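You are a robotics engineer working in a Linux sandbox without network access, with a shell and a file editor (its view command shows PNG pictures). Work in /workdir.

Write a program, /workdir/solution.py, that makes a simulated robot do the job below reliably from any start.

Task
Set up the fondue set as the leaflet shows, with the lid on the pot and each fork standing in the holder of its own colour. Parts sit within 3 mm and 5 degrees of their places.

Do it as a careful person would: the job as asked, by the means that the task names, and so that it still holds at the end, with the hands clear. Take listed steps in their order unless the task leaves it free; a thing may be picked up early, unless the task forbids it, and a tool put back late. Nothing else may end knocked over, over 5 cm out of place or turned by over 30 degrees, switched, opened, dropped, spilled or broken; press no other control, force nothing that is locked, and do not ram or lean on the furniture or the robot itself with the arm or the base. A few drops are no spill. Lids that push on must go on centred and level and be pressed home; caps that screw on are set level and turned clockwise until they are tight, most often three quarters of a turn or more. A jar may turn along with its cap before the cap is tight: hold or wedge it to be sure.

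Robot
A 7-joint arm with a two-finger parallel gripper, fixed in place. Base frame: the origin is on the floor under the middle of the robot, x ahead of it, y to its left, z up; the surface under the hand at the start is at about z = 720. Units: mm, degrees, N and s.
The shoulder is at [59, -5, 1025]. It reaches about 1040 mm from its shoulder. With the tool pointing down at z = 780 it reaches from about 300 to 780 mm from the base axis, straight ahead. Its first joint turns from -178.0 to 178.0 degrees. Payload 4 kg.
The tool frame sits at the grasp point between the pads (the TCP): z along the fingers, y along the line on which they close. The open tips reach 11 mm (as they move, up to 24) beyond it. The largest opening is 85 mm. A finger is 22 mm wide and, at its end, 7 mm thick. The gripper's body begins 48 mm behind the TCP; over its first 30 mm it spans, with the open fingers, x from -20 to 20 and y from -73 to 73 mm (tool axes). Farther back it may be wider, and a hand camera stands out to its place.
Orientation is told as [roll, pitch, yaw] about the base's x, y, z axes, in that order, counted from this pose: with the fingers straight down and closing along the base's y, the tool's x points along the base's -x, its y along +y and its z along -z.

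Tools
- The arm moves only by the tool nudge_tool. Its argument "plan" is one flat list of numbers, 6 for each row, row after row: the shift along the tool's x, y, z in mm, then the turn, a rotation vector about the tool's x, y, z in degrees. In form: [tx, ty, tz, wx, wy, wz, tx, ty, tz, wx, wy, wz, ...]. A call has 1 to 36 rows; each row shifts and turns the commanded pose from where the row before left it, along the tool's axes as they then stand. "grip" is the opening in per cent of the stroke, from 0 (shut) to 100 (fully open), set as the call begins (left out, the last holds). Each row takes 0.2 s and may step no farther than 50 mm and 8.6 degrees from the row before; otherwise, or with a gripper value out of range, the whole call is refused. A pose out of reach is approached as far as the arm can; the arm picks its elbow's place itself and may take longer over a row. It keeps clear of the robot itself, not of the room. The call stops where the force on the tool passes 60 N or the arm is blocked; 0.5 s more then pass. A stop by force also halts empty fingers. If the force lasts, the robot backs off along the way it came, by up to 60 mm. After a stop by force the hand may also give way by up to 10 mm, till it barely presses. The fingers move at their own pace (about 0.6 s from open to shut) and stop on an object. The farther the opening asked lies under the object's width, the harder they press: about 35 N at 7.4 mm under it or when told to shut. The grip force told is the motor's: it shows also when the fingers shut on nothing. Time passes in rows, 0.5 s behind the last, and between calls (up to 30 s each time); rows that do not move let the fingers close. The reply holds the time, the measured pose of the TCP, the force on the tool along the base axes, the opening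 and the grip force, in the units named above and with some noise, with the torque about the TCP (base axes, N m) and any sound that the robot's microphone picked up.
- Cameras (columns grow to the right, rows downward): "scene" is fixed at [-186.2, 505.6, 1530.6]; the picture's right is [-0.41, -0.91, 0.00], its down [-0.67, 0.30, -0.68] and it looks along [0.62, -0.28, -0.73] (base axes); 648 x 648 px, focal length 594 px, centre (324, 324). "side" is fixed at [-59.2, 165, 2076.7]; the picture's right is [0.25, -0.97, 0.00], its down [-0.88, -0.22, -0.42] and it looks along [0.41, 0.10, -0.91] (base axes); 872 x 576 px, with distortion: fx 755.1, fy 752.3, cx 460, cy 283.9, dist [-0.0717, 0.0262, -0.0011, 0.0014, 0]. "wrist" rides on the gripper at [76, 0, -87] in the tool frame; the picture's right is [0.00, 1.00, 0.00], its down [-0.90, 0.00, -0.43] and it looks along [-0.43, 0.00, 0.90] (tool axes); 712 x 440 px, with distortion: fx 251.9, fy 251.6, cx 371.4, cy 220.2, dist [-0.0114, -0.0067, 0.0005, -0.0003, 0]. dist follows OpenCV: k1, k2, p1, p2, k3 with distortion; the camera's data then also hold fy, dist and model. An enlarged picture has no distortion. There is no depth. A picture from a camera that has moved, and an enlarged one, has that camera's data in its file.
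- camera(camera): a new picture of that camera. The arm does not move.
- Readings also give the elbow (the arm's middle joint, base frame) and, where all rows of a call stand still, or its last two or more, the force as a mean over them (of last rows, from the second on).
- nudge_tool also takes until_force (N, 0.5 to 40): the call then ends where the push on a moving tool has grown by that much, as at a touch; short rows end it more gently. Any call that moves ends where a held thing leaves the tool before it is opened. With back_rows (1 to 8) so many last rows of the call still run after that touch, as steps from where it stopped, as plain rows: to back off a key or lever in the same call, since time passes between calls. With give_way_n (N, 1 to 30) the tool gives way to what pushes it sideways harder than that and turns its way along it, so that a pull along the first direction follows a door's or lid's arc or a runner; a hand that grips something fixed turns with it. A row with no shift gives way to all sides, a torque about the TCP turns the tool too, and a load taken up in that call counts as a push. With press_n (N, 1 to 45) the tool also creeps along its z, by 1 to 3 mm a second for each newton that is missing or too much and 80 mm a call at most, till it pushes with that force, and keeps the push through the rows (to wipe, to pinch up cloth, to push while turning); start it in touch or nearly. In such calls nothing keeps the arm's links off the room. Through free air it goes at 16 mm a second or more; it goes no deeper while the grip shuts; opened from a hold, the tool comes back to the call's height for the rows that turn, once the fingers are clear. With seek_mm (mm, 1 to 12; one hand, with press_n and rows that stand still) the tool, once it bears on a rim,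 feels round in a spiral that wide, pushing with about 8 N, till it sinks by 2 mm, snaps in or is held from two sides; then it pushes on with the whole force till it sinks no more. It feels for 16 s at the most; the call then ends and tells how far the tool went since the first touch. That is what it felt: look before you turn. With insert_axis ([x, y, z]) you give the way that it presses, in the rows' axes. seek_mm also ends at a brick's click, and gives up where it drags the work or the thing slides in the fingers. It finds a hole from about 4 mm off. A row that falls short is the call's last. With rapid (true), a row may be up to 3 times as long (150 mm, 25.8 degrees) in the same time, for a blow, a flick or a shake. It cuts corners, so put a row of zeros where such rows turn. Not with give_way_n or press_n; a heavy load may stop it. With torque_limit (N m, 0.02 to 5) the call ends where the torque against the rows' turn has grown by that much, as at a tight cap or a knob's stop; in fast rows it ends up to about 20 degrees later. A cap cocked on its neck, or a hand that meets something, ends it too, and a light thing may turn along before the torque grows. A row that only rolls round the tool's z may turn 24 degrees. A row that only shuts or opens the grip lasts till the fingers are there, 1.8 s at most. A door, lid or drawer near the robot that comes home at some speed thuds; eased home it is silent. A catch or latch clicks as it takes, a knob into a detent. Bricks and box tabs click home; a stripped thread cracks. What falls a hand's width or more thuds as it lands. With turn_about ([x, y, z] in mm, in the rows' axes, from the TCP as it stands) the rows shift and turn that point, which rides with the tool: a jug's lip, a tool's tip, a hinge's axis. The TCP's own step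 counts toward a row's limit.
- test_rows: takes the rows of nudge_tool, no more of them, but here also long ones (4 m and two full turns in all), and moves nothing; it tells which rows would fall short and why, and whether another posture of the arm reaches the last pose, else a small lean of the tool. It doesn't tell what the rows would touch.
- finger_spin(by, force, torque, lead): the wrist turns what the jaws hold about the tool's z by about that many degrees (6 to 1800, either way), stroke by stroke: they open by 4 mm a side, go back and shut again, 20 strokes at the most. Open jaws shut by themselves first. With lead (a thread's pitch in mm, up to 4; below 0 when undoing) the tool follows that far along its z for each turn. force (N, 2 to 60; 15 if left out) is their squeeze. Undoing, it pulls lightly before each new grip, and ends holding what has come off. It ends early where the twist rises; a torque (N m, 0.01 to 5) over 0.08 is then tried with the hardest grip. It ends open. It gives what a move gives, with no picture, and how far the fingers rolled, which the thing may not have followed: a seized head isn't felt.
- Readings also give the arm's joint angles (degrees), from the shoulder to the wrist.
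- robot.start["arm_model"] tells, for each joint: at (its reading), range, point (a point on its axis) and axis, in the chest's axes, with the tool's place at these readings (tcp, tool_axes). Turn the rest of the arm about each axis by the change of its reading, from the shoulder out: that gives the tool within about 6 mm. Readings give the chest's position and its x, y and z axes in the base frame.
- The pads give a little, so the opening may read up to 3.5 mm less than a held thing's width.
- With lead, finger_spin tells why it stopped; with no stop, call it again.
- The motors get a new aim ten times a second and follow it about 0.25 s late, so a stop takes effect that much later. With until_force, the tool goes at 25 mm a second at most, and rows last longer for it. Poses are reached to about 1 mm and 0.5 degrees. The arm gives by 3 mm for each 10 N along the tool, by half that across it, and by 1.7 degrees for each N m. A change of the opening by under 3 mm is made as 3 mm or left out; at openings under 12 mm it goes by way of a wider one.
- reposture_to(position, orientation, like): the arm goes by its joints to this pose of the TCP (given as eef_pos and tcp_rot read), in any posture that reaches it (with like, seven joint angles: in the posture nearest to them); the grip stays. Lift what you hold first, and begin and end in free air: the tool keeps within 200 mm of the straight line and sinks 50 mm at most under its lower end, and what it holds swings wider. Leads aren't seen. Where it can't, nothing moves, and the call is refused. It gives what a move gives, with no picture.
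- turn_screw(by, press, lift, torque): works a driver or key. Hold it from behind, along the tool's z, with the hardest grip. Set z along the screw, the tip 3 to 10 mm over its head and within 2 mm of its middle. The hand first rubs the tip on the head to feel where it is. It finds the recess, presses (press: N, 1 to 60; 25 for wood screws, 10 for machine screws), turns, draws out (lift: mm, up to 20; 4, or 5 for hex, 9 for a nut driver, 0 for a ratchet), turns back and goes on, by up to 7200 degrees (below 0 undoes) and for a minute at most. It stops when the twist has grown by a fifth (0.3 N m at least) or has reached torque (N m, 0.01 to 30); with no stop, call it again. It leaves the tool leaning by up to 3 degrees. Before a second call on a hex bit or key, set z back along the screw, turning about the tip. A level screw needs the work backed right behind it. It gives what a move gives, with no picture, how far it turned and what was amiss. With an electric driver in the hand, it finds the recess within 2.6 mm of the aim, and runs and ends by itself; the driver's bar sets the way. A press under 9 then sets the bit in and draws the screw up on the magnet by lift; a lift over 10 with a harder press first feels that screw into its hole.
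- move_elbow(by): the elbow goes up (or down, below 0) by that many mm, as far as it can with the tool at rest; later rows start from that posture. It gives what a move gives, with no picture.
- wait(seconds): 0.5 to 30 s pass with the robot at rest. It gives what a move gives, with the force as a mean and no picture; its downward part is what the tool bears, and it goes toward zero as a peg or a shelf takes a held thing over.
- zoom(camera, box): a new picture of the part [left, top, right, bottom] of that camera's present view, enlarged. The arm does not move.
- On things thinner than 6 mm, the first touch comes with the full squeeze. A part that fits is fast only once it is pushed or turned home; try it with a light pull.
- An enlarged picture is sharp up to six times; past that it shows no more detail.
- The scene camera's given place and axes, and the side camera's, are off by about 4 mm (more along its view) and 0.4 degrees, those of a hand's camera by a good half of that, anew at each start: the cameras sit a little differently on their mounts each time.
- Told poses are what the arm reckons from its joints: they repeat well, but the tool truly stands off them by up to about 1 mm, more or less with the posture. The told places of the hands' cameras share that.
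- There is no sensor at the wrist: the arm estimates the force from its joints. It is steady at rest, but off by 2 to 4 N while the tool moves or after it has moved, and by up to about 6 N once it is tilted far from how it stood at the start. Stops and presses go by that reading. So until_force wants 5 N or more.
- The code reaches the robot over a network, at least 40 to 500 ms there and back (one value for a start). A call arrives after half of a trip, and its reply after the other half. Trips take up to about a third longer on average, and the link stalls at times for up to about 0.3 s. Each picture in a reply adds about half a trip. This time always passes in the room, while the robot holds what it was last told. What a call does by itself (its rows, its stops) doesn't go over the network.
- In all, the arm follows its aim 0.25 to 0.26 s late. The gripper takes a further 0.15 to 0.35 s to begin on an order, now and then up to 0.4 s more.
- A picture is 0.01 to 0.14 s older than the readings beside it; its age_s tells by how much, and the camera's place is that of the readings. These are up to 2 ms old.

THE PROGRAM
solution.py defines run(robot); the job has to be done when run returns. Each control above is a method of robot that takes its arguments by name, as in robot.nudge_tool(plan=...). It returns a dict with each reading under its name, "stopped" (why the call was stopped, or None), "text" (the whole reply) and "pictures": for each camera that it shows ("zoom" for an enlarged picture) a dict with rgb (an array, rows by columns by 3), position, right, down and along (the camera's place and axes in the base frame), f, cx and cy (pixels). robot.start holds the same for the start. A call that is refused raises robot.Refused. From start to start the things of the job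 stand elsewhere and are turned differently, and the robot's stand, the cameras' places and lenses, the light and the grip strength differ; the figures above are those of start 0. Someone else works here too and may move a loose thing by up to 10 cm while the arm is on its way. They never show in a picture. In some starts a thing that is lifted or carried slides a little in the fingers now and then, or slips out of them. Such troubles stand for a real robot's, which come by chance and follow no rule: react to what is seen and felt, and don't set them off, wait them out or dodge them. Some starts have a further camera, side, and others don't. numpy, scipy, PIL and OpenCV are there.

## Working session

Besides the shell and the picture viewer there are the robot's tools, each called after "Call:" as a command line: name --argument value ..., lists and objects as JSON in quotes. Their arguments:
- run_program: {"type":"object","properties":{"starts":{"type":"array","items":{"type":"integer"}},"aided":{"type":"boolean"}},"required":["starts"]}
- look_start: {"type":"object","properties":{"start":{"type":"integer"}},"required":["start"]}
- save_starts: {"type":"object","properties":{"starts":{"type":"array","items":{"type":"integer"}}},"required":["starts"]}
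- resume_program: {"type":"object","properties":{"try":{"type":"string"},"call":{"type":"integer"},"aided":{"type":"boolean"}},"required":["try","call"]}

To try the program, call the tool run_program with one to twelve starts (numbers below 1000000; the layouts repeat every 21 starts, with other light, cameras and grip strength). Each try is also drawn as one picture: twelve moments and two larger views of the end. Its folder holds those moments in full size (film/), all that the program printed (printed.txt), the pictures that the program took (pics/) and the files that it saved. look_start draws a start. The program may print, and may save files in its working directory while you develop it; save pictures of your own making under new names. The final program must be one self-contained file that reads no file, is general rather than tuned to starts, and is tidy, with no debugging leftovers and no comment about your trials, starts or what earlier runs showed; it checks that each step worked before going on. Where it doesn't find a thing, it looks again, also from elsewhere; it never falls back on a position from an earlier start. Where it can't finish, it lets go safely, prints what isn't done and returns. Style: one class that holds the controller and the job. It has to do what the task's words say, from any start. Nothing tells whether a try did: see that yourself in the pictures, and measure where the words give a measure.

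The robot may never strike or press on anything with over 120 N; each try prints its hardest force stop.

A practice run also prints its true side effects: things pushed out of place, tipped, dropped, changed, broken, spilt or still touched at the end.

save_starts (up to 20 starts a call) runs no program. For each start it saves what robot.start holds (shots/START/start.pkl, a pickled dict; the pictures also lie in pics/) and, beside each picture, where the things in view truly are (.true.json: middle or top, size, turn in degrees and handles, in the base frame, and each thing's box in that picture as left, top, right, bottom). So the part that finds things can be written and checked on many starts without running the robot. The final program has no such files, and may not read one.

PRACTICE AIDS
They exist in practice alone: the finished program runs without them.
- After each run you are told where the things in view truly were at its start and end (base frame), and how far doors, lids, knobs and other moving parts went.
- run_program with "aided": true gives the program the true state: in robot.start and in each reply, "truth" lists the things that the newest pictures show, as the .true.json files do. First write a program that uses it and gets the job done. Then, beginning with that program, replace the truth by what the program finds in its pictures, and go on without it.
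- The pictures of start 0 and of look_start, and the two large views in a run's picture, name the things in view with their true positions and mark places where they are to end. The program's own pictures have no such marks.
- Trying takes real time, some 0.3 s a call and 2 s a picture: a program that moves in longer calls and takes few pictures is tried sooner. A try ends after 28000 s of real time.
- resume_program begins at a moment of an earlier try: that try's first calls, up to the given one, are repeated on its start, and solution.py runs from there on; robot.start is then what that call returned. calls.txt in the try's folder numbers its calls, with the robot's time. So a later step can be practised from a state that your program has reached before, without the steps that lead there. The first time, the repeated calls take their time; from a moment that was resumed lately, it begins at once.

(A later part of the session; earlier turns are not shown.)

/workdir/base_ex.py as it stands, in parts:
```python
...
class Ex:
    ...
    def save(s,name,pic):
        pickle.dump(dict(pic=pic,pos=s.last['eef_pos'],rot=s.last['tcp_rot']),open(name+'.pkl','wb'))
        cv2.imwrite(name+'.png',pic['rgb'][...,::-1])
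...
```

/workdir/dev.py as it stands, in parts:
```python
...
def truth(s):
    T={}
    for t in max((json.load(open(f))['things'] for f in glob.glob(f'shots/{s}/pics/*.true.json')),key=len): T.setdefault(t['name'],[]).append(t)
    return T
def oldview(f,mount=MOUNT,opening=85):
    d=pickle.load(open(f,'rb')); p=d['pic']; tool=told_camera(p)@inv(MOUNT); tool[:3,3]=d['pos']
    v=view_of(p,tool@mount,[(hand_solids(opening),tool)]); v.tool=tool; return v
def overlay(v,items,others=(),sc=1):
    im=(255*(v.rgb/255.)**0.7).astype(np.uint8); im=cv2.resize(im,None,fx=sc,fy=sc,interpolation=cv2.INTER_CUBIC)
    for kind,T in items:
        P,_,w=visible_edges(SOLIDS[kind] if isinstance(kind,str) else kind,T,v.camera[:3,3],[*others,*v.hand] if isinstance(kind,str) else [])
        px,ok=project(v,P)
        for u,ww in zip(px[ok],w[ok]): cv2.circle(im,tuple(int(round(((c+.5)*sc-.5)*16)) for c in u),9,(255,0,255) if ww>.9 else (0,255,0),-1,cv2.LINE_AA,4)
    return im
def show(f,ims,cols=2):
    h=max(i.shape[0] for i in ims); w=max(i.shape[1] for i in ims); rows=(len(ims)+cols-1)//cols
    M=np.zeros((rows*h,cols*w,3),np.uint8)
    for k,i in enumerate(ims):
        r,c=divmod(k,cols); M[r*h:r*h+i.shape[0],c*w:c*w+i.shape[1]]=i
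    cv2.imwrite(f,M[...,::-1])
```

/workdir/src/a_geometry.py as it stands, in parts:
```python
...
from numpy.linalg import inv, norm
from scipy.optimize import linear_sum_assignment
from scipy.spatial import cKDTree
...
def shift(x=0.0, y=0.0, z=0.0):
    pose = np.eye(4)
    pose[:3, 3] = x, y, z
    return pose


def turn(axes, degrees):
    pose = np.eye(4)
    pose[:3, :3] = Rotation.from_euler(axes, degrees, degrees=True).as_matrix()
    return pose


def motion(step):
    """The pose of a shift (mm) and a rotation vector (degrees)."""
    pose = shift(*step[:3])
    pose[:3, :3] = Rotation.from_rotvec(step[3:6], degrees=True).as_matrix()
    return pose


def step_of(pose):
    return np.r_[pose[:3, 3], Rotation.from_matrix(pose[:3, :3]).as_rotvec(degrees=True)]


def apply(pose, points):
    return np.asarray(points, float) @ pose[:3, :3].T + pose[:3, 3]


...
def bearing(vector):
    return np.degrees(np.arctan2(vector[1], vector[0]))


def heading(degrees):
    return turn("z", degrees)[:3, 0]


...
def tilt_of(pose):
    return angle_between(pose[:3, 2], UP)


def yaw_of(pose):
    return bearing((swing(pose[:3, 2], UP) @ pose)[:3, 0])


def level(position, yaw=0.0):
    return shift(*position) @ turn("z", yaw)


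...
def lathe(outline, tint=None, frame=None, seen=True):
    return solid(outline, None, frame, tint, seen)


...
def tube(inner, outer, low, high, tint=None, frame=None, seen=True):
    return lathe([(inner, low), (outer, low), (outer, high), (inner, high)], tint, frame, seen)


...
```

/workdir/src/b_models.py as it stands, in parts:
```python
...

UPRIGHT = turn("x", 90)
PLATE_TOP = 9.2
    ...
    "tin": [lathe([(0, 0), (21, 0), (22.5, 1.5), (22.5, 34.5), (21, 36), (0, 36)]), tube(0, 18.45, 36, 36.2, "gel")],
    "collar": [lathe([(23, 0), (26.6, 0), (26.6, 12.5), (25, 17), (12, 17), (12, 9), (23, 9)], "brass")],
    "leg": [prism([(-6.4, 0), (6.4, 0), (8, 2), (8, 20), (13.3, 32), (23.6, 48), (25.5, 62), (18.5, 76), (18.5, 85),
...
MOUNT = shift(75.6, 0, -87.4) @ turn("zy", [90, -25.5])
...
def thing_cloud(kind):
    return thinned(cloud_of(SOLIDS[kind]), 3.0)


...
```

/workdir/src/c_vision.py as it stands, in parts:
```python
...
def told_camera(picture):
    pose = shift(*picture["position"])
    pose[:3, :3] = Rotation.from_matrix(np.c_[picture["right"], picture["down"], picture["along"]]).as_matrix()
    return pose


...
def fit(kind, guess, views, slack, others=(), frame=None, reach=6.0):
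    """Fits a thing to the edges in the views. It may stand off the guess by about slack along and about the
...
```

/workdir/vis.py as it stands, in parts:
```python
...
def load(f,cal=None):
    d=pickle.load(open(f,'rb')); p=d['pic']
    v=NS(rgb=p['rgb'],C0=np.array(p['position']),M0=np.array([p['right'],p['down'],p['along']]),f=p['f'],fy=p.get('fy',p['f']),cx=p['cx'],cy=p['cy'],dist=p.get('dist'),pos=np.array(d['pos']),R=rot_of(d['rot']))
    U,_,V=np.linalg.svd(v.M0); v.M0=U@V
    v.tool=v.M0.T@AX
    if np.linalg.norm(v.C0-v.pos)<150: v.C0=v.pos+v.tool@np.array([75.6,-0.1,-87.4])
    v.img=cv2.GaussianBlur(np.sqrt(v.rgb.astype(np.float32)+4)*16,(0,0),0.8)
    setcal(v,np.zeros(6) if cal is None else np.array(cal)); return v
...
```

View /workdir/start0/pics/000_scene.png

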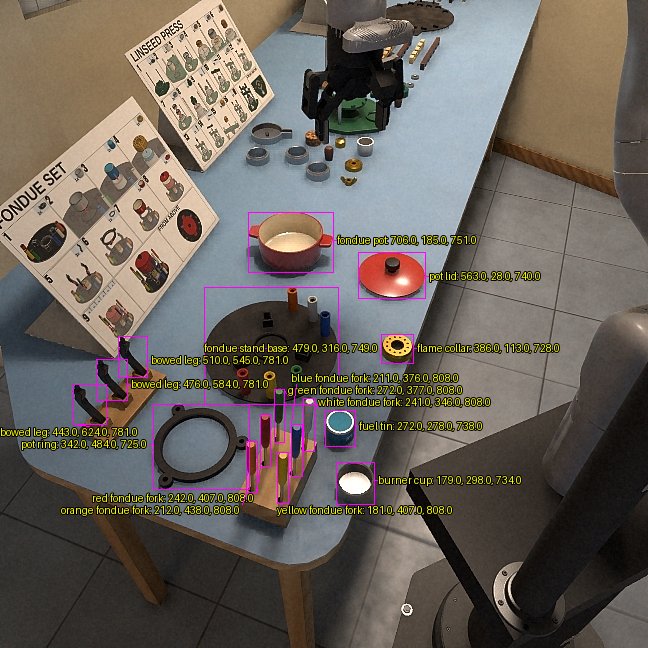

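```bash
cd /workdir && cat solution.py base_ex.py && ls runs runs/009_start7 runs/007_start0 runs/004_start0 runs/006_start0 && python3 -c "
import json;d=json.load(open('shots/0/pics/000_scene.true.json'));print(json.dumps(d)[:3500])"
```

```text
import numpy as np, cv2, json, pickle, time
from scipy.spatial.transform import Rotation as Rot
R0=np.diag([-1.,1.,-1.])
def rot_of(rpy): return Rot.from_euler('xyz',rpy,degrees=True).as_matrix()@R0
def down(yaw): return rot_of([0,0,yaw])
class Ex:
    def __init__(s,robot):
        s.r=robot; s.last=robot.start; s.n=0; s.cmd=s.pose(); s.verbose=True
    def pose(s): return np.array(s.last['eef_pos'],float),rot_of(s.last['tcp_rot'])
    def rows(s,p,R,step=45,turn=8):
        p0,Ra=s.cmd; rv=Rot.from_matrix(Ra.T@R).as_rotvec()
        n=int(max(1,np.ceil(np.linalg.norm(p-p0)/step),np.ceil(np.degrees(np.linalg.norm(rv))/turn)))
        out=[]
        for i in range(n):
            Ri=Ra@Rot.from_rotvec(rv*i/n).as_matrix()
            out+=list(Ri.T@(p-p0)/n)+list(np.degrees(rv)/n)
        return [float(x) for x in out]
    def go(s,p,R=None,step=45,rest=0,**k):
        p=np.array(p,float)
        if R is None: R=s.cmd[1]
        t=time.time()
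        s.last=s.r.nudge_tool(plan=s.rows(p,R,step)+[0.]*6*rest,**k); s.cmd=(p,R)
        if s.last['stopped'] or np.linalg.norm(s.pose()[0]-p)>4: s.cmd=s.pose()
        q,Q=s.pose(); ang=np.degrees(Rot.from_matrix(Q@R.T).as_rotvec())
        if s.verbose: print('go',np.round(p,1),'err',np.round(q-p,1),np.round(ang,1),s.last['stopped'],s.last['ft_force'],s.last['grip_width'],s.last['clock'],np.round(s.last['joint angles']).astype(int))
        return s.last
    def save(s,name,pic):
        pickle.dump(dict(pic=pic,pos=s.last['eef_pos'],rot=s.last['tcp_rot']),open(name+'.pkl','wb'))
        cv2.imwrite(name+'.png',pic['rgb'][...,::-1])
    def zoom(s,name,cam,box):
        t=time.time()
        o=s.r.zoom(camera=cam,box=[int(b) for b in box]); p=o['pictures']['zoom']
        s.save(name,p); return p
    def cam(s,name,cam='wrist'):
        o=s.r.camera(camera=cam); p=o['pictures'][cam]; s.save(name,p); return p
    def proj(s,P):
        p,R=s.pose(); c=p+R@np.array([76,0,-87.]); 
        ax=np.array([[0,1,0],[-0.9023,0,-0.431],[-0.431,0,0.9023]])
        q=ax@R.T@(np.array(P,float)-c)
        return 371.4+251.9*q[0]/q[2],220.2+251.6*q[1]/q[2],q[2]
    def shot(s,name,P,rad):
        u,v,d=s.proj(P); h=max(rad*252/d,36.7); w=h
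        box=[max(0,u-w),max(0,v-h),min(712,u+w),min(440,v+h)]
        o=s.r.zoom(camera='wrist',box=[int(round(b)) for b in box]); p=o['pictures']['zoom']; s.save(name,p); return p
    def over(s,P,yaw,z,off=0,**k):
        R=down(yaw); p=np.array([P[0],P[1],z],float)-R[:,0]*(76-off)
        return s.go(p,R,**k)
    def aim(s,P,yaw,tilt,d,**k):
        R=down(yaw)@Rot.from_euler('y',-tilt,degrees=True).as_matrix()
        c=np.array(P,float)-d*R@np.array([-0.3,0,0.954])
        return s.go(c-R@np.array([76,0,-87.]),R,rest=3,**k)
    def grip(s,mm):
        s.last=s.r.nudge_tool(plan=[0.]*6,grip=float(np.clip(mm/0.85,0,100))); print('grip',mm,s.last['grip_width'],s.last['grasp_force'],s.last['eef_pos'],s.last['ft_force'])
    def fixed(s,name,cam,P,rad):
        p=s.r.start['pictures'][cam]; q=np.array([p['right'],p['down'],p['along']])@(np.array(P)-p['position'])
        u,v=p['cx']+p['f']*q[0]/q[2],p['cy']+p['f']*q[1]/q[2]; h=rad*p['f']/q[2]
        s.zoom(name,cam,[u-h,v-h,u+h,v+h])
    def present(s,name,yaw,dz,rad):
        p=s.r.start['pictures']['scene']; c=np.array([400,250,1020.]); a=c-p['position']; a/=np.linalg.norm(a)
        r=np.cross(a,[0,0,1]); r/=np.linalg.norm(r); d=np.cross(a,r); y=r if yaw==0 else a
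        R=np.stack([np.cross(y,d),y,d],1)
        if yaw==0: R=R*[-1,-1,1] if (R[1,1]*s.cmd[1][1,1]+R[0,1]*s.cmd[1][0,1])<0 else R
        back=s.cmd
        s.go(c-dz*d,R,rest=2); s.fixed(name,'scene',c,rad); s.shot(name+'_w',s.pose()[0]+s.pose()[1][:,2]*dz,rad)
        s.go(*back)
def tilt(R,ax,a): return R@Rot.from_euler(ax,a,degrees=True).as_matrix()
def run(robot):
    e=Ex(robot); e.verbose=False
    T={}
    for t in robot.start['truth']: T.setdefault(t['name'],[]).append(np.array(t['centre']))
    B=T['fondue stand base'][0]; az=np.degrees(np.arctan2(B[1],B[0]-60)); rb=np.hypot(B[1],B[0]-60)
    def at(a,r,z): return np.array([60+r*np.cos(np.radians(a)),r*np.sin(np.radians(a)),z])
    e.go(e.cmd[0]*[1,1,0]+[0,0,1120])
    try:
        e.last=robot.reposture_to(position=at(az,430,1120).tolist(),orientation=[0,0,az-180],like=[az,20,0,70,0,90,0]); print(e.last['joint angles'],e.last['clock'],e.last['stopped'])
    except robot.Refused as x: print('REFUSED',x); return
    e.cmd=(at(az,430,1120),down(az-180))
    for k,da in enumerate([-30,0,30]):
        e.go(at(az+da,rb-10,1100),tilt(down(az+da-180),'y',14),rest=1); e.cam(f'sv{k}'); e.zoom(f'svz{k}','wrist',[150,0,590,272])
    for k,(dy,z,off,t) in enumerate([(-60,1000,40,0),(-150,900,76,0),(-240,1000,40,0),(-330,900,76,0)]):
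        e.go(e.cmd[0]*[1,1,0]+[0,0,1000]); e.over(B,az+dy,1000,off=off); e.over(B,az+dy,z,off=off,rest=2); e.shot(f'cal{k}',B,135)
    e.go(e.cmd[0]*[1,1,0]+[0,0,1000]); e.go(e.cmd[0],down(az-200))
    e.go(B*[1,1,0]+[0,0,930],tilt(down(az-180),'y',22),rest=2); e.shot('cal4',B,135)
    print(e.last['clock'],e.last['joint angles'])
import numpy as np, cv2, json, pickle, time
from scipy.spatial.transform import Rotation as Rot
R0=np.diag([-1.,1.,-1.])
def rot_of(rpy): return Rot.from_euler('xyz',rpy,degrees=True).as_matrix()@R0
def down(yaw): return rot_of([0,0,yaw])
class Ex:
    def __init__(s,robot):
        s.r=robot; s.last=robot.start; s.n=0; s.cmd=s.pose(); s.verbose=True
    def pose(s): return np.array(s.last['eef_pos'],float),rot_of(s.last['tcp_rot'])
    def rows(s,p,R,step=45,turn=8):
        p0,Ra=s.cmd; rv=Rot.from_matrix(Ra.T@R).as_rotvec()
        n=int(max(1,np.ceil(np.linalg.norm(p-p0)/step),np.ceil(np.degrees(np.linalg.norm(rv))/turn)))
        out=[]
        for i in range(n):
            Ri=Ra@Rot.from_rotvec(rv*i/n).as_matrix()
            out+=list(Ri.T@(p-p0)/n)+list(np.degrees(rv)/n)
        return [float(x) for x in out]
    def go(s,p,R=None,step=45,rest=0,**k):
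        p=np.array(p,float)
        if R is None: R=s.cmd[1]
        t=time.time()
        s.last=s.r.nudge_tool(plan=s.rows(p,R,step)+[0.]*6*rest,**k); s.cmd=(p,R)
        if s.last['stopped'] or np.linalg.norm(s.pose()[0]-p)>4: s.cmd=s.pose()
        q,Q=s.pose(); ang=np.degrees(Rot.from_matrix(Q@R.T).as_rotvec())
        if s.verbose: print('go',np.round(p,1),'err',np.round(q-p,1),np.round(ang,1),s.last['stopped'],s.last['ft_force'],s.last['grip_width'],s.last['clock'],np.round(s.last['joint angles']).astype(int))
        return s.last
    def save(s,name,pic):
        pickle.dump(dict(pic=pic,pos=s.last['eef_pos'],rot=s.last['tcp_rot']),open(name+'.pkl','wb'))
        cv2.imwrite(name+'.png',pic['rgb'][...,::-1])
    def zoom(s,name,cam,box):
        t=time.time()
        o=s.r.zoom(camera=cam,box=[int(b) for b in box]); p=o['pictures']['zoom']
        s.save(name,p); return p
    def cam(s,name,cam='wrist'):
        o=s.r.camera(camera=cam); p=o['pictures'][cam]; s.save(name,p); return p
    def proj(s,P):
        p,R=s.pose(); c=p+R@np.array([76,0,-87.]); 
        ax=np.array([[0,1,0],[-0.9023,0,-0.431],[-0.431,0,0.9023]])
        q=ax@R.T@(np.array(P,float)-c)
        return 371.4+251.9*q[0]/q[2],220.2+251.6*q[1]/q[2],q[2]
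    def shot(s,name,P,rad):
        u,v,d=s.proj(P); h=max(rad*252/d,36.7); w=h
        box=[max(0,u-w),max(0,v-h),min(712,u+w),min(440,v+h)]
        o=s.r.zoom(camera='wrist',box=[int(round(b)) for b in box]); p=o['pictures']['zoom']; s.save(name,p); return p
    def over(s,P,yaw,z,off=0,**k):
        R=down(yaw); p=np.array([P[0],P[1],z],float)-R[:,0]*(76-off)
        return s.go(p,R,**k)
    def aim(s,P,yaw,tilt,d,**k):
        R=down(yaw)@Rot.from_euler('y',-tilt,degrees=True).as_matrix()
        c=np.array(P,float)-d*R@np.array([-0.3,0,0.954])
        return s.go(c-R@np.array([76,0,-87.]),R,rest=3,**k)
    def grip(s,mm):
        s.last=s.r.nudge_tool(plan=[0.]*6,grip=float(np.clip(mm/0.85,0,100))); print('grip',mm,s.last['grip_width'],s.last['grasp_force'],s.last['eef_pos'],s.last['ft_force'])
    def fixed(s,name,cam,P,rad):
        p=s.r.start['pictures'][cam]; q=np.array([p['right'],p['down'],p['along']])@(np.array(P)-p['position'])
        u,v=p['cx']+p['f']*q[0]/q[2],p['cy']+p['f']*q[1]/q[2]; h=rad*p['f']/q[2]
        s.zoom(name,cam,[u-h,v-h,u+h,v+h])
    def present(s,name,yaw,dz,rad):
        p=s.r.start['pictures']['scene']; c=np.array([400,250,1020.]); a=c-p['position']; a/=np.linalg.norm(a)
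        r=np.cross(a,[0,0,1]); r/=np.linalg.norm(r); d=np.cross(a,r); y=r if yaw==0 else a
        R=np.stack([np.cross(y,d),y,d],1)
        if yaw==0: R=R*[-1,-1,1] if (R[1,1]*s.cmd[1][1,1]+R[0,1]*s.cmd[1][0,1])<0 else R
        back=s.cmd
        s.go(c-dz*d,R,rest=2); s.fixed(name,'scene',c,rad); s.shot(name+'_w',s.pose()[0]+s.pose()[1][:,2]*dz,rad)
        s.go(*back)
runs:
002_start1
003_start0
004_start0
005_start0
006_start0
007_start0
008_start19
008_start5
009_start10
009_start13
009_start15
009_start7

runs/004_start0:
base_hi0.pkl
base_hi0.png
base_hi1.pkl
base_hi1.png
base_hi2.pkl
base_hi2.png
base_lo0.pkl
base_lo0.png
base_lo1.pkl
base_lo1.png
base_lo2.pkl
base_lo2.png
calls.txt
collar0.pkl
collar0.png
collar1.pkl
collar1.png
cup0.pkl
cup0.png
cup1.pkl
cup1.png
film
film.png
fork0.pkl
fork0.png
fork1.pkl
fork1.png
leg0.pkl
leg0.png
leg1.pkl
leg1.png
lid0.pkl
lid0.png
lid1.pkl
lid1.png
pics
pot0.pkl
pot0.png
pot1.pkl
pot1.png
printed.txt
ring0.pkl
ring0.png
ring1.pkl
ring1.png
solution.py
tin0.pkl
tin0.png
tin1.pkl
tin1.png

runs/006_start0:
calls.txt
collar_90.pkl
collar_90.png
collar_90_w.pkl
collar_90_w.png
collar_got.pkl
collar_got.png
collar_pre.pkl
collar_pre.png
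cup_90.pkl
cup_90.png
cup_90_w.pkl
cup_90_w.png
cup_got.pkl
cup_got.png
cup_pre.pkl
cup_pre.png
film
film.png
grip_x.pkl
grip_x.png
grip_x_w.pkl
grip_x_w.png
grip_y.pkl
grip_y.png
grip_y0.pkl
grip_y0.png
grip_y0_w.pkl
grip_y0_w.png
grip_y25.pkl
grip_y25.png
grip_y25_w.pkl
grip_y25_w.png
grip_y_w.pkl
grip_y_w.png
lid_90.pkl
lid_90.png
lid_90_w.pkl
lid_90_w.png
lid_got.pkl
lid_got.png
lid_pre.pkl
lid_pre.png
pics
pot_90.pkl
pot_90.png
pot_90_w.pkl
pot_90_w.png
pot_got.pkl
pot_got.png
pot_pre.pkl
pot_pre.png
printed.txt
ring_90.pkl
ring_90.png
ring_90_w.pkl
ring_90_w.png
ring_got.pkl
ring_got.png
ring_pre.pkl
ring_pre.png
solution.py
tin_90.pkl
tin_90.png
tin_90_w.pkl
tin_90_w.png
tin_got.pkl
tin_got.png
tin_pre.pkl
tin_pre.png

runs/007_start0:
calls.txt
film
film.png
forks0.pkl
forks0.png
forks1.pkl
forks1.png
forks2.pkl
forks2.png
leg_0.pkl
leg_0.png
leg_0_w.pkl
leg_0_w.png
leg_90.pkl
leg_90.png
leg_90_w.pkl
leg_90_w.png
leg_above.pkl
leg_above.png
leg_at-135.pkl
leg_at-135.png
leg_at-15.pkl
leg_at-15.png
leg_at105.pkl
leg_at105.png
leg_got.pkl
leg_got.png
leg_pre.pkl
leg_pre.png
leg_up.pkl
leg_up.png
pics
printed.txt
solution.py

runs/009_start7:
cal0.pkl
cal0.png
cal1.pkl
cal1.png
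cal2.pkl
cal2.png
cal3.pkl
cal3.png
cal4.pkl
cal4.png
calls.txt
film
film.png
pics
printed.txt
solution.py
sv0.pkl
sv0.png
sv1.pkl
sv1.png
sv2.pkl
sv2.png
svz0.pkl
svz0.png
svz1.pkl
svz1.png
svz2.pkl
svz2.png
{"time_s": 0.0, "things": [{"name": "fondue stand base", "centre": [479.0, 316.0, 749.0], "size": [236.0, 236.0, 59.0], "yaw": -45.0, "tilt": 0, "foot_top_z": [720.0, 779.0], "box": [204, 287, 338, 404]}, {"name": "burner cup", "centre": [179.0, 298.0, 734.0], "size": [54.0, 54.0, 28.0], "yaw": -131.0, "tilt": 0, "foot_top_z": [720.0, 748.0], "box": [336, 462, 374, 504]}, {"name": "fuel tin", "centre": [272.0, 278.0, 738.0], "size": [45.0, 45.0, 36.0], "yaw": -45.0, "tilt": 0, "foot_top_z": [720.0, 756.0], "box": [325, 410, 355, 446]}, {"name": "flame collar", "centre": [386.0, 113.0, 728.0], "size": [53.0, 53.0, 17.0], "yaw": 76.0, "tilt": 0, "foot_top_z": [720.0, 737.0], "box": [381, 334, 413, 363]}, {"name": "bowed leg", "centre": [443.0, 624.0, 781.0], "size": [34.0, 10.0, 98.0], "yaw": 40.0, "tilt": 4, "foot_top_z": [731.0, 831.0], "box": [73, 384, 106, 424]}, {"name": "bowed leg", "centre": [476.0, 584.0, 781.0], "size": [34.0, 10.0, 98.0], "yaw": 40.0, "tilt": 4, "foot_top_z": [731.0, 831.0], "box": [96, 359, 127, 400]}, {"name": "bowed leg", "centre": [510.0, 545.0, 781.0], "size": [34.0, 10.0, 98.0], "yaw": 40.0, "tilt": 4, "foot_top_z": [731.0, 831.0], "box": [118, 336, 147, 377]}, {"name": "pot ring", "centre": [342.0, 484.0, 725.0], "size": [144.0, 146.0, 10.0], "yaw": -23.0, "tilt": 0, "foot_top_z": [720.0, 730.0], "box": [153, 404, 249, 489]}, {"name": "fondue pot", "centre": [706.0, 185.0, 751.0], "size": [172.0, 132.0, 62.0], "yaw": 53.0, "tilt": 0, "foot_top_z": [720.0, 782.0], "box": [248, 212, 333, 272]}, {"name": "pot lid", "centre": [563.0, 28.0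, 740.0], "size": [132.0, 132.0, 40.0], "yaw": -28.0, "tilt": 0, "foot_top_z": [720.0, 760.0], "box": [358, 252, 425, 298]}, {"name": "red fondue fork", "centre": [242.0, 407.0, 808.0], "size": [13.0, 13.0, 165.0], "yaw": -45.0, "tilt": 4, "foot_top_z": [726.0, 891.0], "box": [260, 414, 270, 466]}, {"name": "yellow fondue fork", "centre": [181.0, 407.0, 808.0], "size": [13.0, 13.0, 165.0], "yaw": -45.0, "tilt": 4, "foot_top_z": [726.0, 891.0], "box": [277, 452, 288, 503]}, {"name": "green fondue fork", "centre": [272.0, 377.0, 808.0], "size": [13.0, 13.0, 165.0], "yaw": -45.0, "tilt": 5, "foot_top_z": [726.0, 891.0], "box": [274, 389, 284, 442]}, {"name": "blue fondue fork", "centre": [211.0, 376.0, 808.0], "size": [13.0, 13.0, 165.0], "yaw": -45.0, "tilt": 4, "foot_top_z": [726.0, 891.0], "box": [291, 424, 302, 476]}, {"name": "white fondue fork", "centre": [241.0, 346.0, 808.0], "size": [13.0, 13.0, 165.0], "yaw": -45.0, "tilt": 4, "foot_top_z": [726.0, 891.0], "box": [303, 398, 314, 451]}, {"name": "orange fondue fork", "centre": [212.0, 438.0, 808.0], "size": [13.0, 13.0, 165.0], "yaw": -45.0, "tilt": 5, "foot_top_z": [726.0, 891.0], "box": [246, 441, 257, 492]}]}
```

```bash
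cd /workdir && cat > t2.py <<'E'
from dev import *
names={'base':'fondue stand base','cup':'burner cup','tin':'fuel tin','collar':'flame collar','ring':'pot ring','pot':'fondue pot','lid':'pot lid','rack':'bowed leg','block':'red fondue fork','leaflet':'fondue stand base'}
T=truth(0); d='runs/004_start0'; ims=[]
for k in ['cup','tin','collar','ring','pot','lid']:
    V=[oldview(f'{d}/{k}{i}.pkl') for i in range(2)]
    t=T[names[k]][0]; c=np.array(t['centre']); g=level([c[0]+2,c[1]-2,720],t['yaw']+2)
    if k=='ring': g=g@shift(-1.5,-9)
    t0=time.time(); P,s=fit(k,g,V,[4,4,1,.5,.5,4])
    print(k,P[:3,3],c,round(yaw_of(P),1),t['yaw'],round(tilt_of(P),2),round(s,2),round(time.time()-t0,2))
    ims.append(overlay(V[0],[(k,P)])[:,100:620])
show('v/a.png',ims,3)
E
python3 t2.py
```

```text
cup [180.1  298.62 721.84] [179. 298. 734.] -129.0 -131.0 0.17 0.48 0.09
tin [272.96 279.06 721.72] [272. 278. 738.] -43.0 -45.0 0.32 0.68 0.08
collar [387.3  113.47 722.34] [386. 113. 728.] 77.8 76.0 1.07 0.53 0.07
ring [339.   478.9  719.27] [342. 484. 725.] -23.1 -23.0 0.14 0.1 0.1
pot [707.5  184.77 721.27] [706. 185. 751.] 52.6 53.0 0.29 0.62 0.1
lid [563.83  27.67 720.97] [563.  28. 740.] -26.0 -28.0 0.07 0.71 0.08
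```

View /workdir/v/a.png

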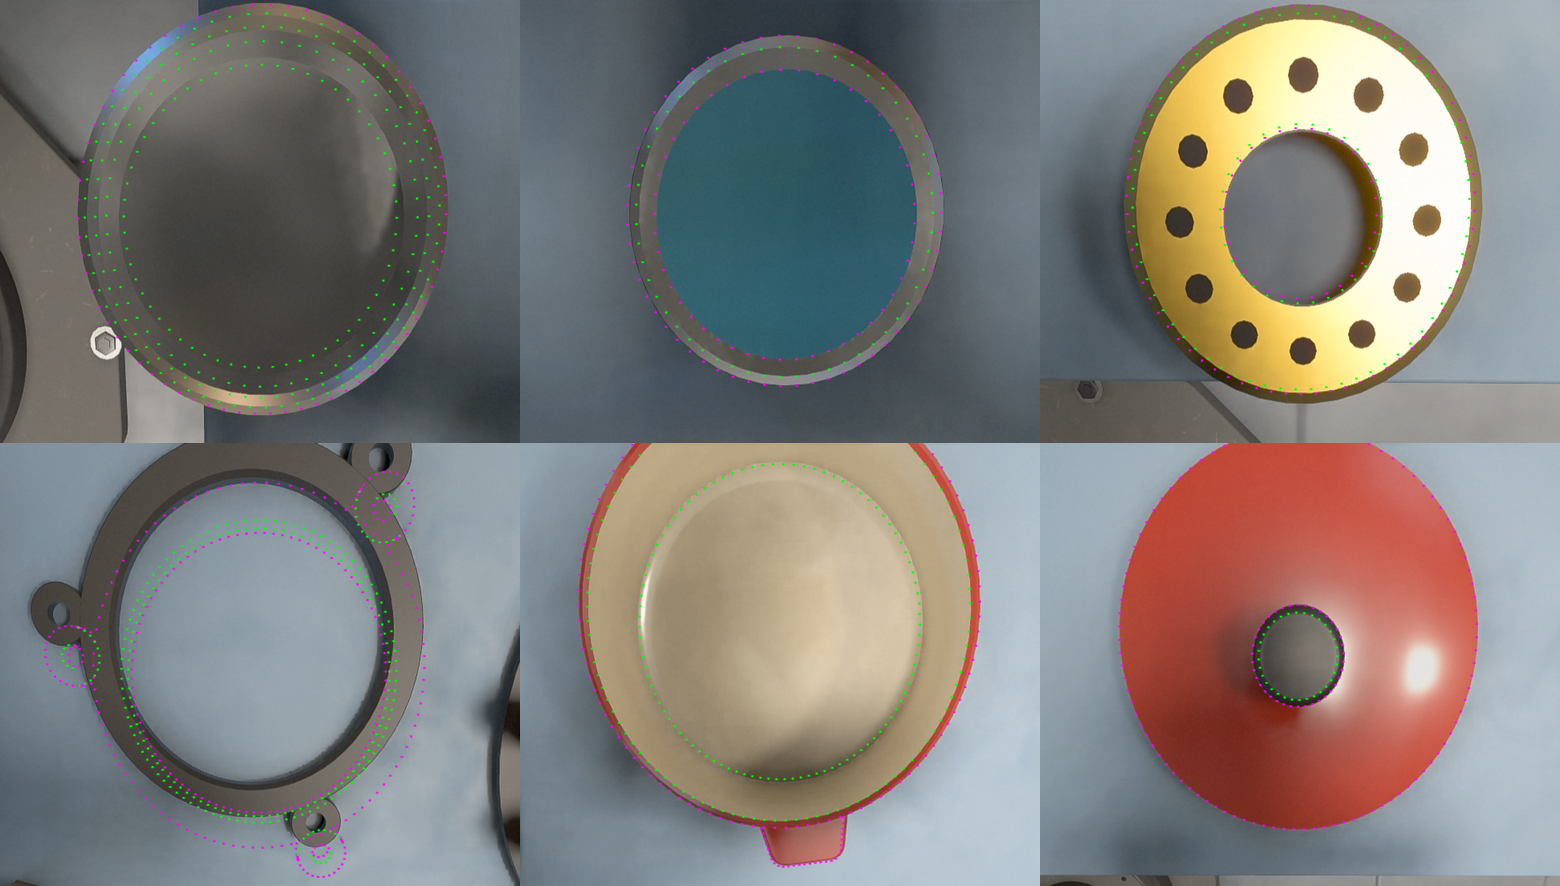

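```bash
cd /workdir && cat > t3.py <<'E'
from dev import *
for s in range(20):
    st=pickle.load(open(f'shots/{s}/start.pkl','rb')); p=st['pictures']['wrist']
    tool=shift(*st['eef_pos'])@turn('xyz',st['tcp_rot'])@FINGERS_DOWN
    T=truth(s); B=np.array(T['fondue stand base'][0]['centre'])
    far=max(norm(np.array(t['centre'][:2])-B[:2]) for v in T.values() for t in v)
    rr=[norm(np.array(t['centre'][:2])-[60,0]) for v in T.values() for t in v]
    print(s,step_of(inv(MOUNT)@inv(tool)@told_camera(p)),st['tcp_rot'],round(p['f'],1),p['rgb'].shape[:2],list(st['pictures']),'rb',round(norm(B[:2]-[60,0])),'az',round(bearing(B-[60,0,0])),'far',round(far),round(min(rr)),round(max(rr)))
print(st.keys(),p.keys(),p['right'],p['down'],p['position'])
E
python3 t3.py; sed -n 1,12p runs/009_start7/calls.txt | cut -c1-200
```

```text
0 [ 0.   -1.13 -0.43 -0.03  0.05  0.08] [0.0, 0.0, 0.0] 251.9 (440, 712) ['scene', 'wrist', 'side'] rb 525 az 37 far 312 321 732
1 [ 1.17 -0.5  -0.57  0.09  0.06 -0.08] [0.0, 0.0, -0.1] 251.9 (440, 712) ['scene', 'wrist', 'side'] rb 574 az 38 far 341 343 793
2 [-1.23  0.91  0.43  0.01 -0.05  0.05] [0.2, 0.0, -0.1] 251.9 (440, 712) ['scene', 'wrist', 'side'] rb 535 az 28 far 325 340 749
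3 [-0.3   1.62  0.55 -0.04  0.01  0.04] [0.0, 0.0, 0.0] 251.9 (440, 712) ['scene', 'wrist', 'side'] rb 525 az 37 far 309 347 721
4 [ 1.35  0.36 -0.05  0.02 -0.07  0.08] [0.1, 0.0, 0.0] 251.9 (440, 712) ['scene', 'wrist', 'side'] rb 584 az 36 far 360 390 792
5 [ 1.17  0.17 -0.14  0.07  0.   -0.02] [0.0, 0.0, -0.4] 251.9 (440, 712) ['scene', 'wrist', 'side'] rb 526 az 23 far 365 306 707
6 [-0.73  1.05  0.25 -0.01 -0.    0.03] [0.0, -0.1, -0.1] 251.9 (440, 712) ['scene', 'wrist', 'side'] rb 469 az 29 far 348 275 669
7 [-0.3   1.01  0.56 -0.03  0.   -0.02] [0.0, -0.1, 0.0] 251.9 (440, 712) ['scene', 'wrist', 'side'] rb 525 az 37 far 320 335 731
8 [-1.25  0.05  0.14 -0.04  0.06  0.03] [-0.1, 0.0, 0.0] 251.9 (440, 712) ['scene', 'wrist', 'side'] rb 534 az 32 far 357 344 769
9 [-1.2  -0.3  -0.4  -0.05 -0.05  0.05] [0.0, -0.1, 0.0] 251.9 (440, 712) ['scene', 'wrist', 'side'] rb 568 az 41 far 338 333 752
10 [1.5  0.5  0.35 0.   0.01 0.06] [0.0, 0.0, 0.0] 251.9 (440, 712) ['scene', 'wrist', 'side'] rb 565 az 21 far 327 332 753
11 [-0.8  -0.77 -0.48  0.01  0.11 -0.04] [0.0, 0.0, 0.0] 251.9 (440, 712) ['scene', 'wrist', 'side'] rb 565 az 22 far 318 314 806
12 [ 0.55 -1.27 -1.05 -0.04 -0.06 -0.1 ] [0.1, 0.0, 0.0] 251.9 (440, 712) ['scene', 'wrist', 'side'] rb 557 az 25 far 331 349 743
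13 [ 1.7   0.31 -0.18 -0.09 -0.04  0.09] [0.0, 0.0, 0.0] 251.9 (440, 712) ['scene', 'wrist', 'side'] rb 586 az 40 far 332 405 791
14 [-0.25 -1.11 -0.57  0.01  0.03  0.03] [0.1, -0.1, 0.0] 251.9 (440, 712) ['scene', 'wrist', 'side'] rb 503 az 35 far 350 289 687
15 [-0.63 -0.89 -0.57 -0.01 -0.09  0.07] [0.0, -0.1, -0.1] 251.9 (440, 712) ['scene', 'wrist', 'side'] rb 477 az 35 far 324 284 685
16 [-1.15 -0.33 -0.12  0.02 -0.03 -0.07] [0.1, 0.1, 0.0] 251.9 (440, 712) ['scene', 'wrist', 'side'] rb 485 az 30 far 358 262 733
17 [ 0.4   1.35  0.42  0.04 -0.01 -0.08] [0.0, 0.0, 0.0] 251.9 (440, 712) ['scene', 'wrist', 'side'] rb 547 az 27 far 335 359 773
18 [-0.3  -1.58 -0.87  0.04 -0.    0.01] [0.0, 0.0, 0.0] 251.9 (440, 712) ['scene', 'wrist', 'side'] rb 526 az 27 far 360 325 700
19 [ 0.85  0.18  0.09  0.01 -0.01 -0.03] [0.1, 0.0, 0.0] 251.9 (440, 712) ['scene', 'wrist', 'side'] rb 547 az 27 far 314 327 764
dict_keys(['stopped', 'text', 'clock', 'eef_pos', 'tcp_rot', 'ft_force', 'wrist_torque', 'grip_width', 'grasp_force', 'joint angles', 'elbow', 'chest position', 'chest axes', 'pictures', 'arm_model']) dict_keys(['position', 'right', 'down', 'along', 'f', 'cx', 'cy', 'fy', 'dist', 'model', 'age_s', 'rgb']) [-0.  1.  0.] [ 0.9  -0.    0.43] [ 411.9  -49.1 1140.2]
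1 0.9 s nudge_tool
2 8.9 s reposture_to
3 11.2 s nudge_tool
4 11.4 s camera
5 11.8 s zoom
6 14.2 s nudge_tool
7 14.4 s camera
8 14.8 s zoom
9 17.2 s nudge_tool
10 17.4 s camera
11 17.8 s zoom
12 19.3 s nudge_tool
```

```bash
cd /workdir && python3 - <<'E'
s=open('src/a_geometry.py').read()
s=s.replace("from scipy.optimize import linear_sum_assignment","from scipy.optimize import least_squares, linear_sum_assignment")
open('src/a_geometry.py','w').write(s)
s=open('src/c_vision.py').read().rstrip()+'''


def calibrate(kind, sightings):
    """The turn and shift of the camera on its mount that make all sightings of a level thing agree.

    A sighting is a camera's pose and the thing's pose as that camera sees it. Returns the camera's
    correction, the thing's pose and what is left of their disagreement in mm.
    """
    points = thing_cloud(kind)[::40]
    first = sightings[0][1]
    start = level(first[:3, 3], yaw_of(first))

    def misses(values):
        correction, pose = motion(values[:6]), start @ motion(values[6:])
        found = [values[:6] / [3, 3, 3, 0.4, 0.4, 0.4], values[9:11] / 0.05, [(pose[2, 3] - TABLE) / 1.5]]
        for camera, seen in sightings:
            wanted, local = apply(inv(camera) @ seen, points), apply(inv(camera @ correction) @ pose, points)
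            found.append((local[:, :2] * wanted[:, 2:] / local[:, 2:] - wanted[:, :2]).ravel() * 20 / len(points) ** 0.5)
        return np.concatenate(found)

    result = least_squares(misses, np.zeros(12))
    left = np.sqrt(np.sum(result.fun[9:] ** 2) / len(sightings)) / 20
    return motion(result.x[:6]), start @ motion(result.x[6:]), left


'''
open('src/c_vision.py','w').write(s)
s=open('src/b_models.py').read()
s=s.replace('UPRIGHT = turn("x", 90)','TABLE = 720.0\nUPRIGHT = turn("x", 90)')
open('src/b_models.py','w').write(s)
E
cat > t4.py <<'E'
from dev import *
ims=[]
for d in sorted(glob.glob('runs/00[589]_*')):
    s=int(d.split('start')[1]); t=truth(s)['fondue stand base'][0]
    fs=sorted(glob.glob(d+'/cal*.pkl')); V=[oldview(f) for f in fs]
    g=level([t['centre'][0]+1,t['centre'][1]-1,720],t['yaw']+1)
    t0=time.time(); R=[fit('base',g,[v],[4,4,2,.4,.4,3]) for v in V]
    C,B,left=calibrate('base',[(v.camera,P) for v,(P,_) in zip(V,R)])
    print(s,np.array([r[1] for r in R]),step_of(C),B[:3,3],round(yaw_of(B),2),t['centre'][:2],t['yaw'],round(left,2),round(time.time()-t0,1))
    for v in V: v.camera=v.camera@C
    R=[fit('base',B,[v],[1,1,1,.1,.1,1],reach=2) for v in V]
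    print('    ',' '.join(str(step_of(inv(B)@P)[:3]) for P,_ in R))
    if s in(7,13): ims+=[overlay(V[1],[('base',B)]),overlay(V[4],[('base',B)])]
    if s==0: np.save('cal0b.npy',C)
show('v/a.png',ims,2)
E
python3 t4.py
```

```text
0 [0.78 0.76 0.78 0.79 0.76 0.74 0.71 0.71] [-0.81 -0.41  0.59 -0.02  0.   -0.29] [478.81 316.35 720.72] -44.93 [479.0, 316.0] -45.0 0.16 0.9
     [-0.14  0.05 -0.19] [-0.04  0.05  0.  ] [-0.16 -0.06 -0.01] [ 0.09  0.04 -0.18] [-0.04 -0.11  0.14] [ 0.22 -0.07  0.14] [ 0.06  0.03 -0.02] [ 0.06  0.01 -0.1 ]
19 [0.76 0.72 0.73 0.72 0.73] [-2.05 -2.51  3.07  0.14  0.09  0.19] [548.67 245.5  719.13] -44.98 [549.0, 245.0] -45.0 0.1 0.6
     [-0.06 -0.03  0.48] [ 0.06  0.03 -0.11] [-0.03 -0.04  0.13] [ 0.05  0.05 -0.09] [ 0.02 -0.01 -0.08]
5 [0.77 0.71 0.72 0.7  0.7 ] [ 1.45  0.08 -1.54 -0.32  0.07 -0.07] [547.71 201.28 720.42] -44.98 [546.0, 202.0] -45.0 0.11 0.5
     [-0.04 -0.07 -0.04] [ 0.08 -0.03 -0.25] [-0.01 -0.03 -0.05] [0.   0.05 0.07] [-0.04 -0.    0.19]
10 [0.8  0.78 0.76 0.73 0.75] [-1.97 -2.37  0.07  0.01 -0.1   0.04] [586.58 204.52 719.61] -47.43 [587.0, 205.0] -47.0 0.11 0.6
     [ 0.   -0.09  0.04] [0.06 0.03 0.01] [-0.03 -0.02 -0.03] [-0.03  0.1  -0.18] [-0.01  0.02 -0.03]
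13 [0.76 0.72 0.72 0.7  0.72] [-3.07 -2.43  1.66  0.07  0.2  -0.19] [509.16 378.19 720.11] -45.97 [508.0, 378.0] -46.0 0.17 0.6
     [ 0.05 -0.04  0.14] [ 0.03 -0.05  0.05] [ 0.09  0.13 -0.17] [-0.17 -0.03 -0.3 ] [-0.07  0.04  0.25]
15 [0.77 0.74 0.73 0.72 0.72] [-0.97 -1.21  1.05  0.19  0.08  0.12] [451.95 270.45 719.25] -45.99 [452.0, 271.0] -46.0 0.12 0.6
     [0.1  0.11 0.45] [-0.12 -0.02 -0.02] [ 0.06 -0.01  0.06] [-0.07  0.01 -0.14] [-0.   -0.05  0.02]
7 [0.76 0.74 0.74 0.72 0.74] [-0.37  1.04  4.09  0.14  0.11  0.02] [479.16 316.21 719.91] -45.04 [479.0, 316.0] -45.0 0.1 0.6
     [-0.02  0.07  0.32] [-0.04 -0.08 -0.06] [0.03 0.03 0.1 ] [ 0.   -0.02 -0.16] [ 0.03 -0.01  0.09]
```

View /workdir/v/a.png

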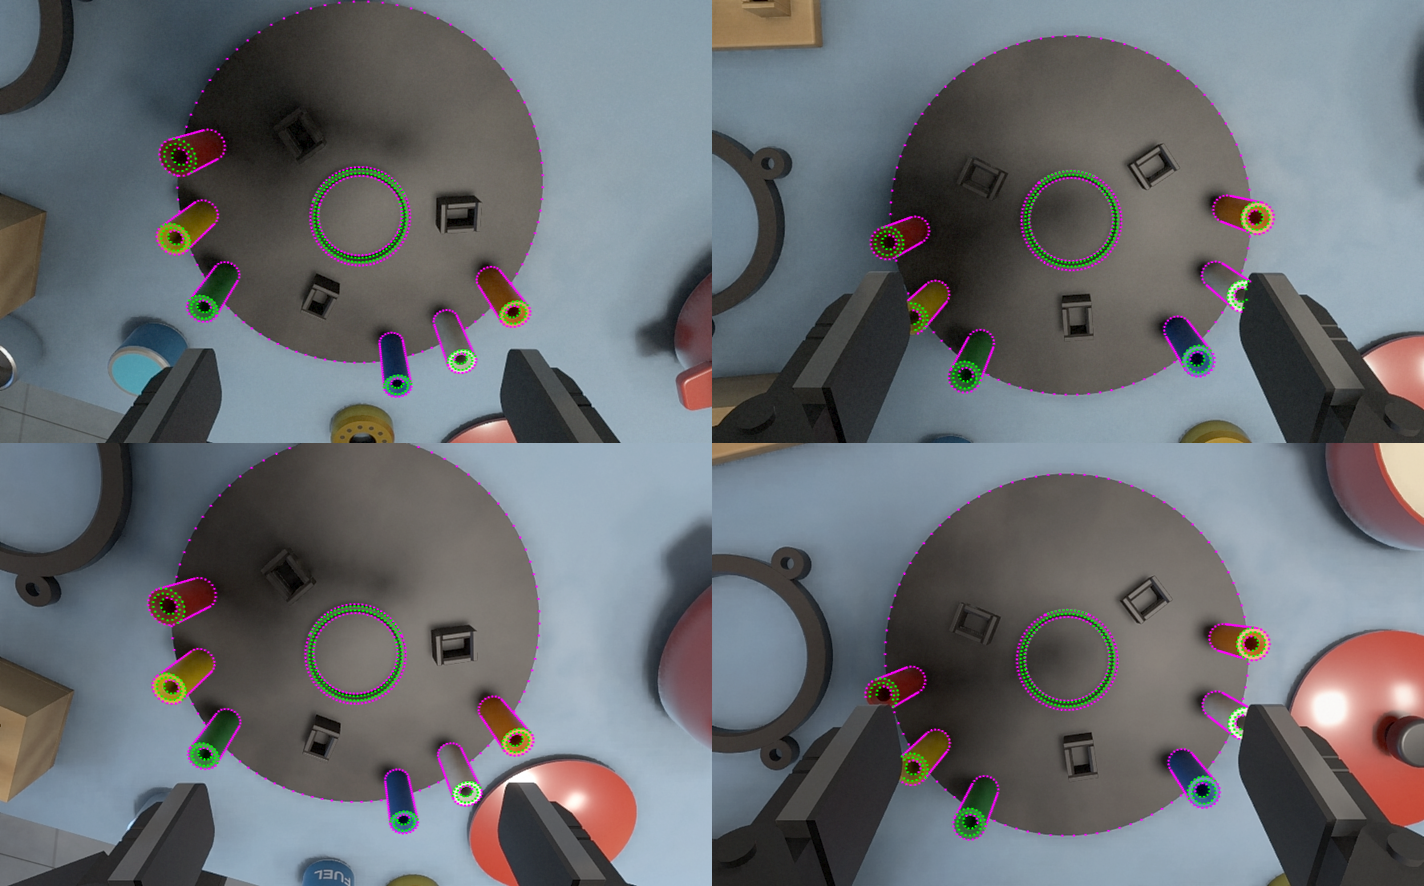

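```bash
cd /workdir && python3 - <<'E'
s=open('src/b_models.py').read()
s=s.replace('''[lathe([(23, 0), (26.6, 0), (26.6, 12.5), (25, 17), (12, 17), (12, 9), (23, 9)], "brass")],''','''[lathe([(23, 0), (26.6, 0), (26.6, 13), (24.2, 17), (11.4, 17), (11.4, 9), (23, 9)], "brass"),
               *[tube(0, 2.15, 17, 17.1, None, level(17.6 * heading(a))) for a in range(0, 360, 30)]],''')
open('src/b_models.py','w').write(s)
E
cat > t2.py <<'E'
from dev import *
names={'base':'fondue stand base','cup':'burner cup','tin':'fuel tin','collar':'flame collar','ring':'pot ring','pot':'fondue pot','lid':'pot lid','rack':'bowed leg','block':'red fondue fork','leaflet':'fondue stand base'}
T=truth(0); d='runs/004_start0'; ims=[]; M=MOUNT@np.load('cal0b.npy')
for k in ['cup','tin','collar','ring','pot','lid']:
    V=[oldview(f'{d}/{k}{i}.pkl',M) for i in range(2)]
    t=T[names[k]][0]; c=np.array(t['centre']); g=level([c[0]+2,c[1]-2,720.7],t['yaw']+2)
    if k=='ring': g=g@shift(1.5,9)
    t0=time.time(); P,s=fit(k,g,V,[4,4,1,.5,.5,4])
    print(k,P[:3,3],c,round(yaw_of(P),1),t['yaw'],round(tilt_of(P),2),round(s,2),round(time.time()-t0,2))
    if k in('cup','collar','ring'): ims+=[overlay(v,[(k,P)])[:,100:620] for v in V]
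show('v/a.png',ims[0::2]+ims[1::2],3)
E
python3 t2.py
```

```text
cup [179.54 298.14 721.15] [179. 298. 734.] -129.0 -131.0 0.33 0.47 0.08
tin [272.25 278.69 721.05] [272. 278. 738.] -43.0 -45.0 0.46 0.78 0.07
collar [386.96 113.63 722.31] [386. 113. 728.] 75.8 76.0 0.91 0.44 0.12
ring [346.5  491.58 720.81] [342. 484. 725.] -22.9 -23.0 0.45 0.46 0.09
pot [706.67 185.62 720.54] [706. 185. 751.] 53.7 53.0 0.34 0.63 0.1
lid [563.17  28.45 720.35] [563.  28. 740.] -26.0 -28.0 0.04 0.79 0.07
```

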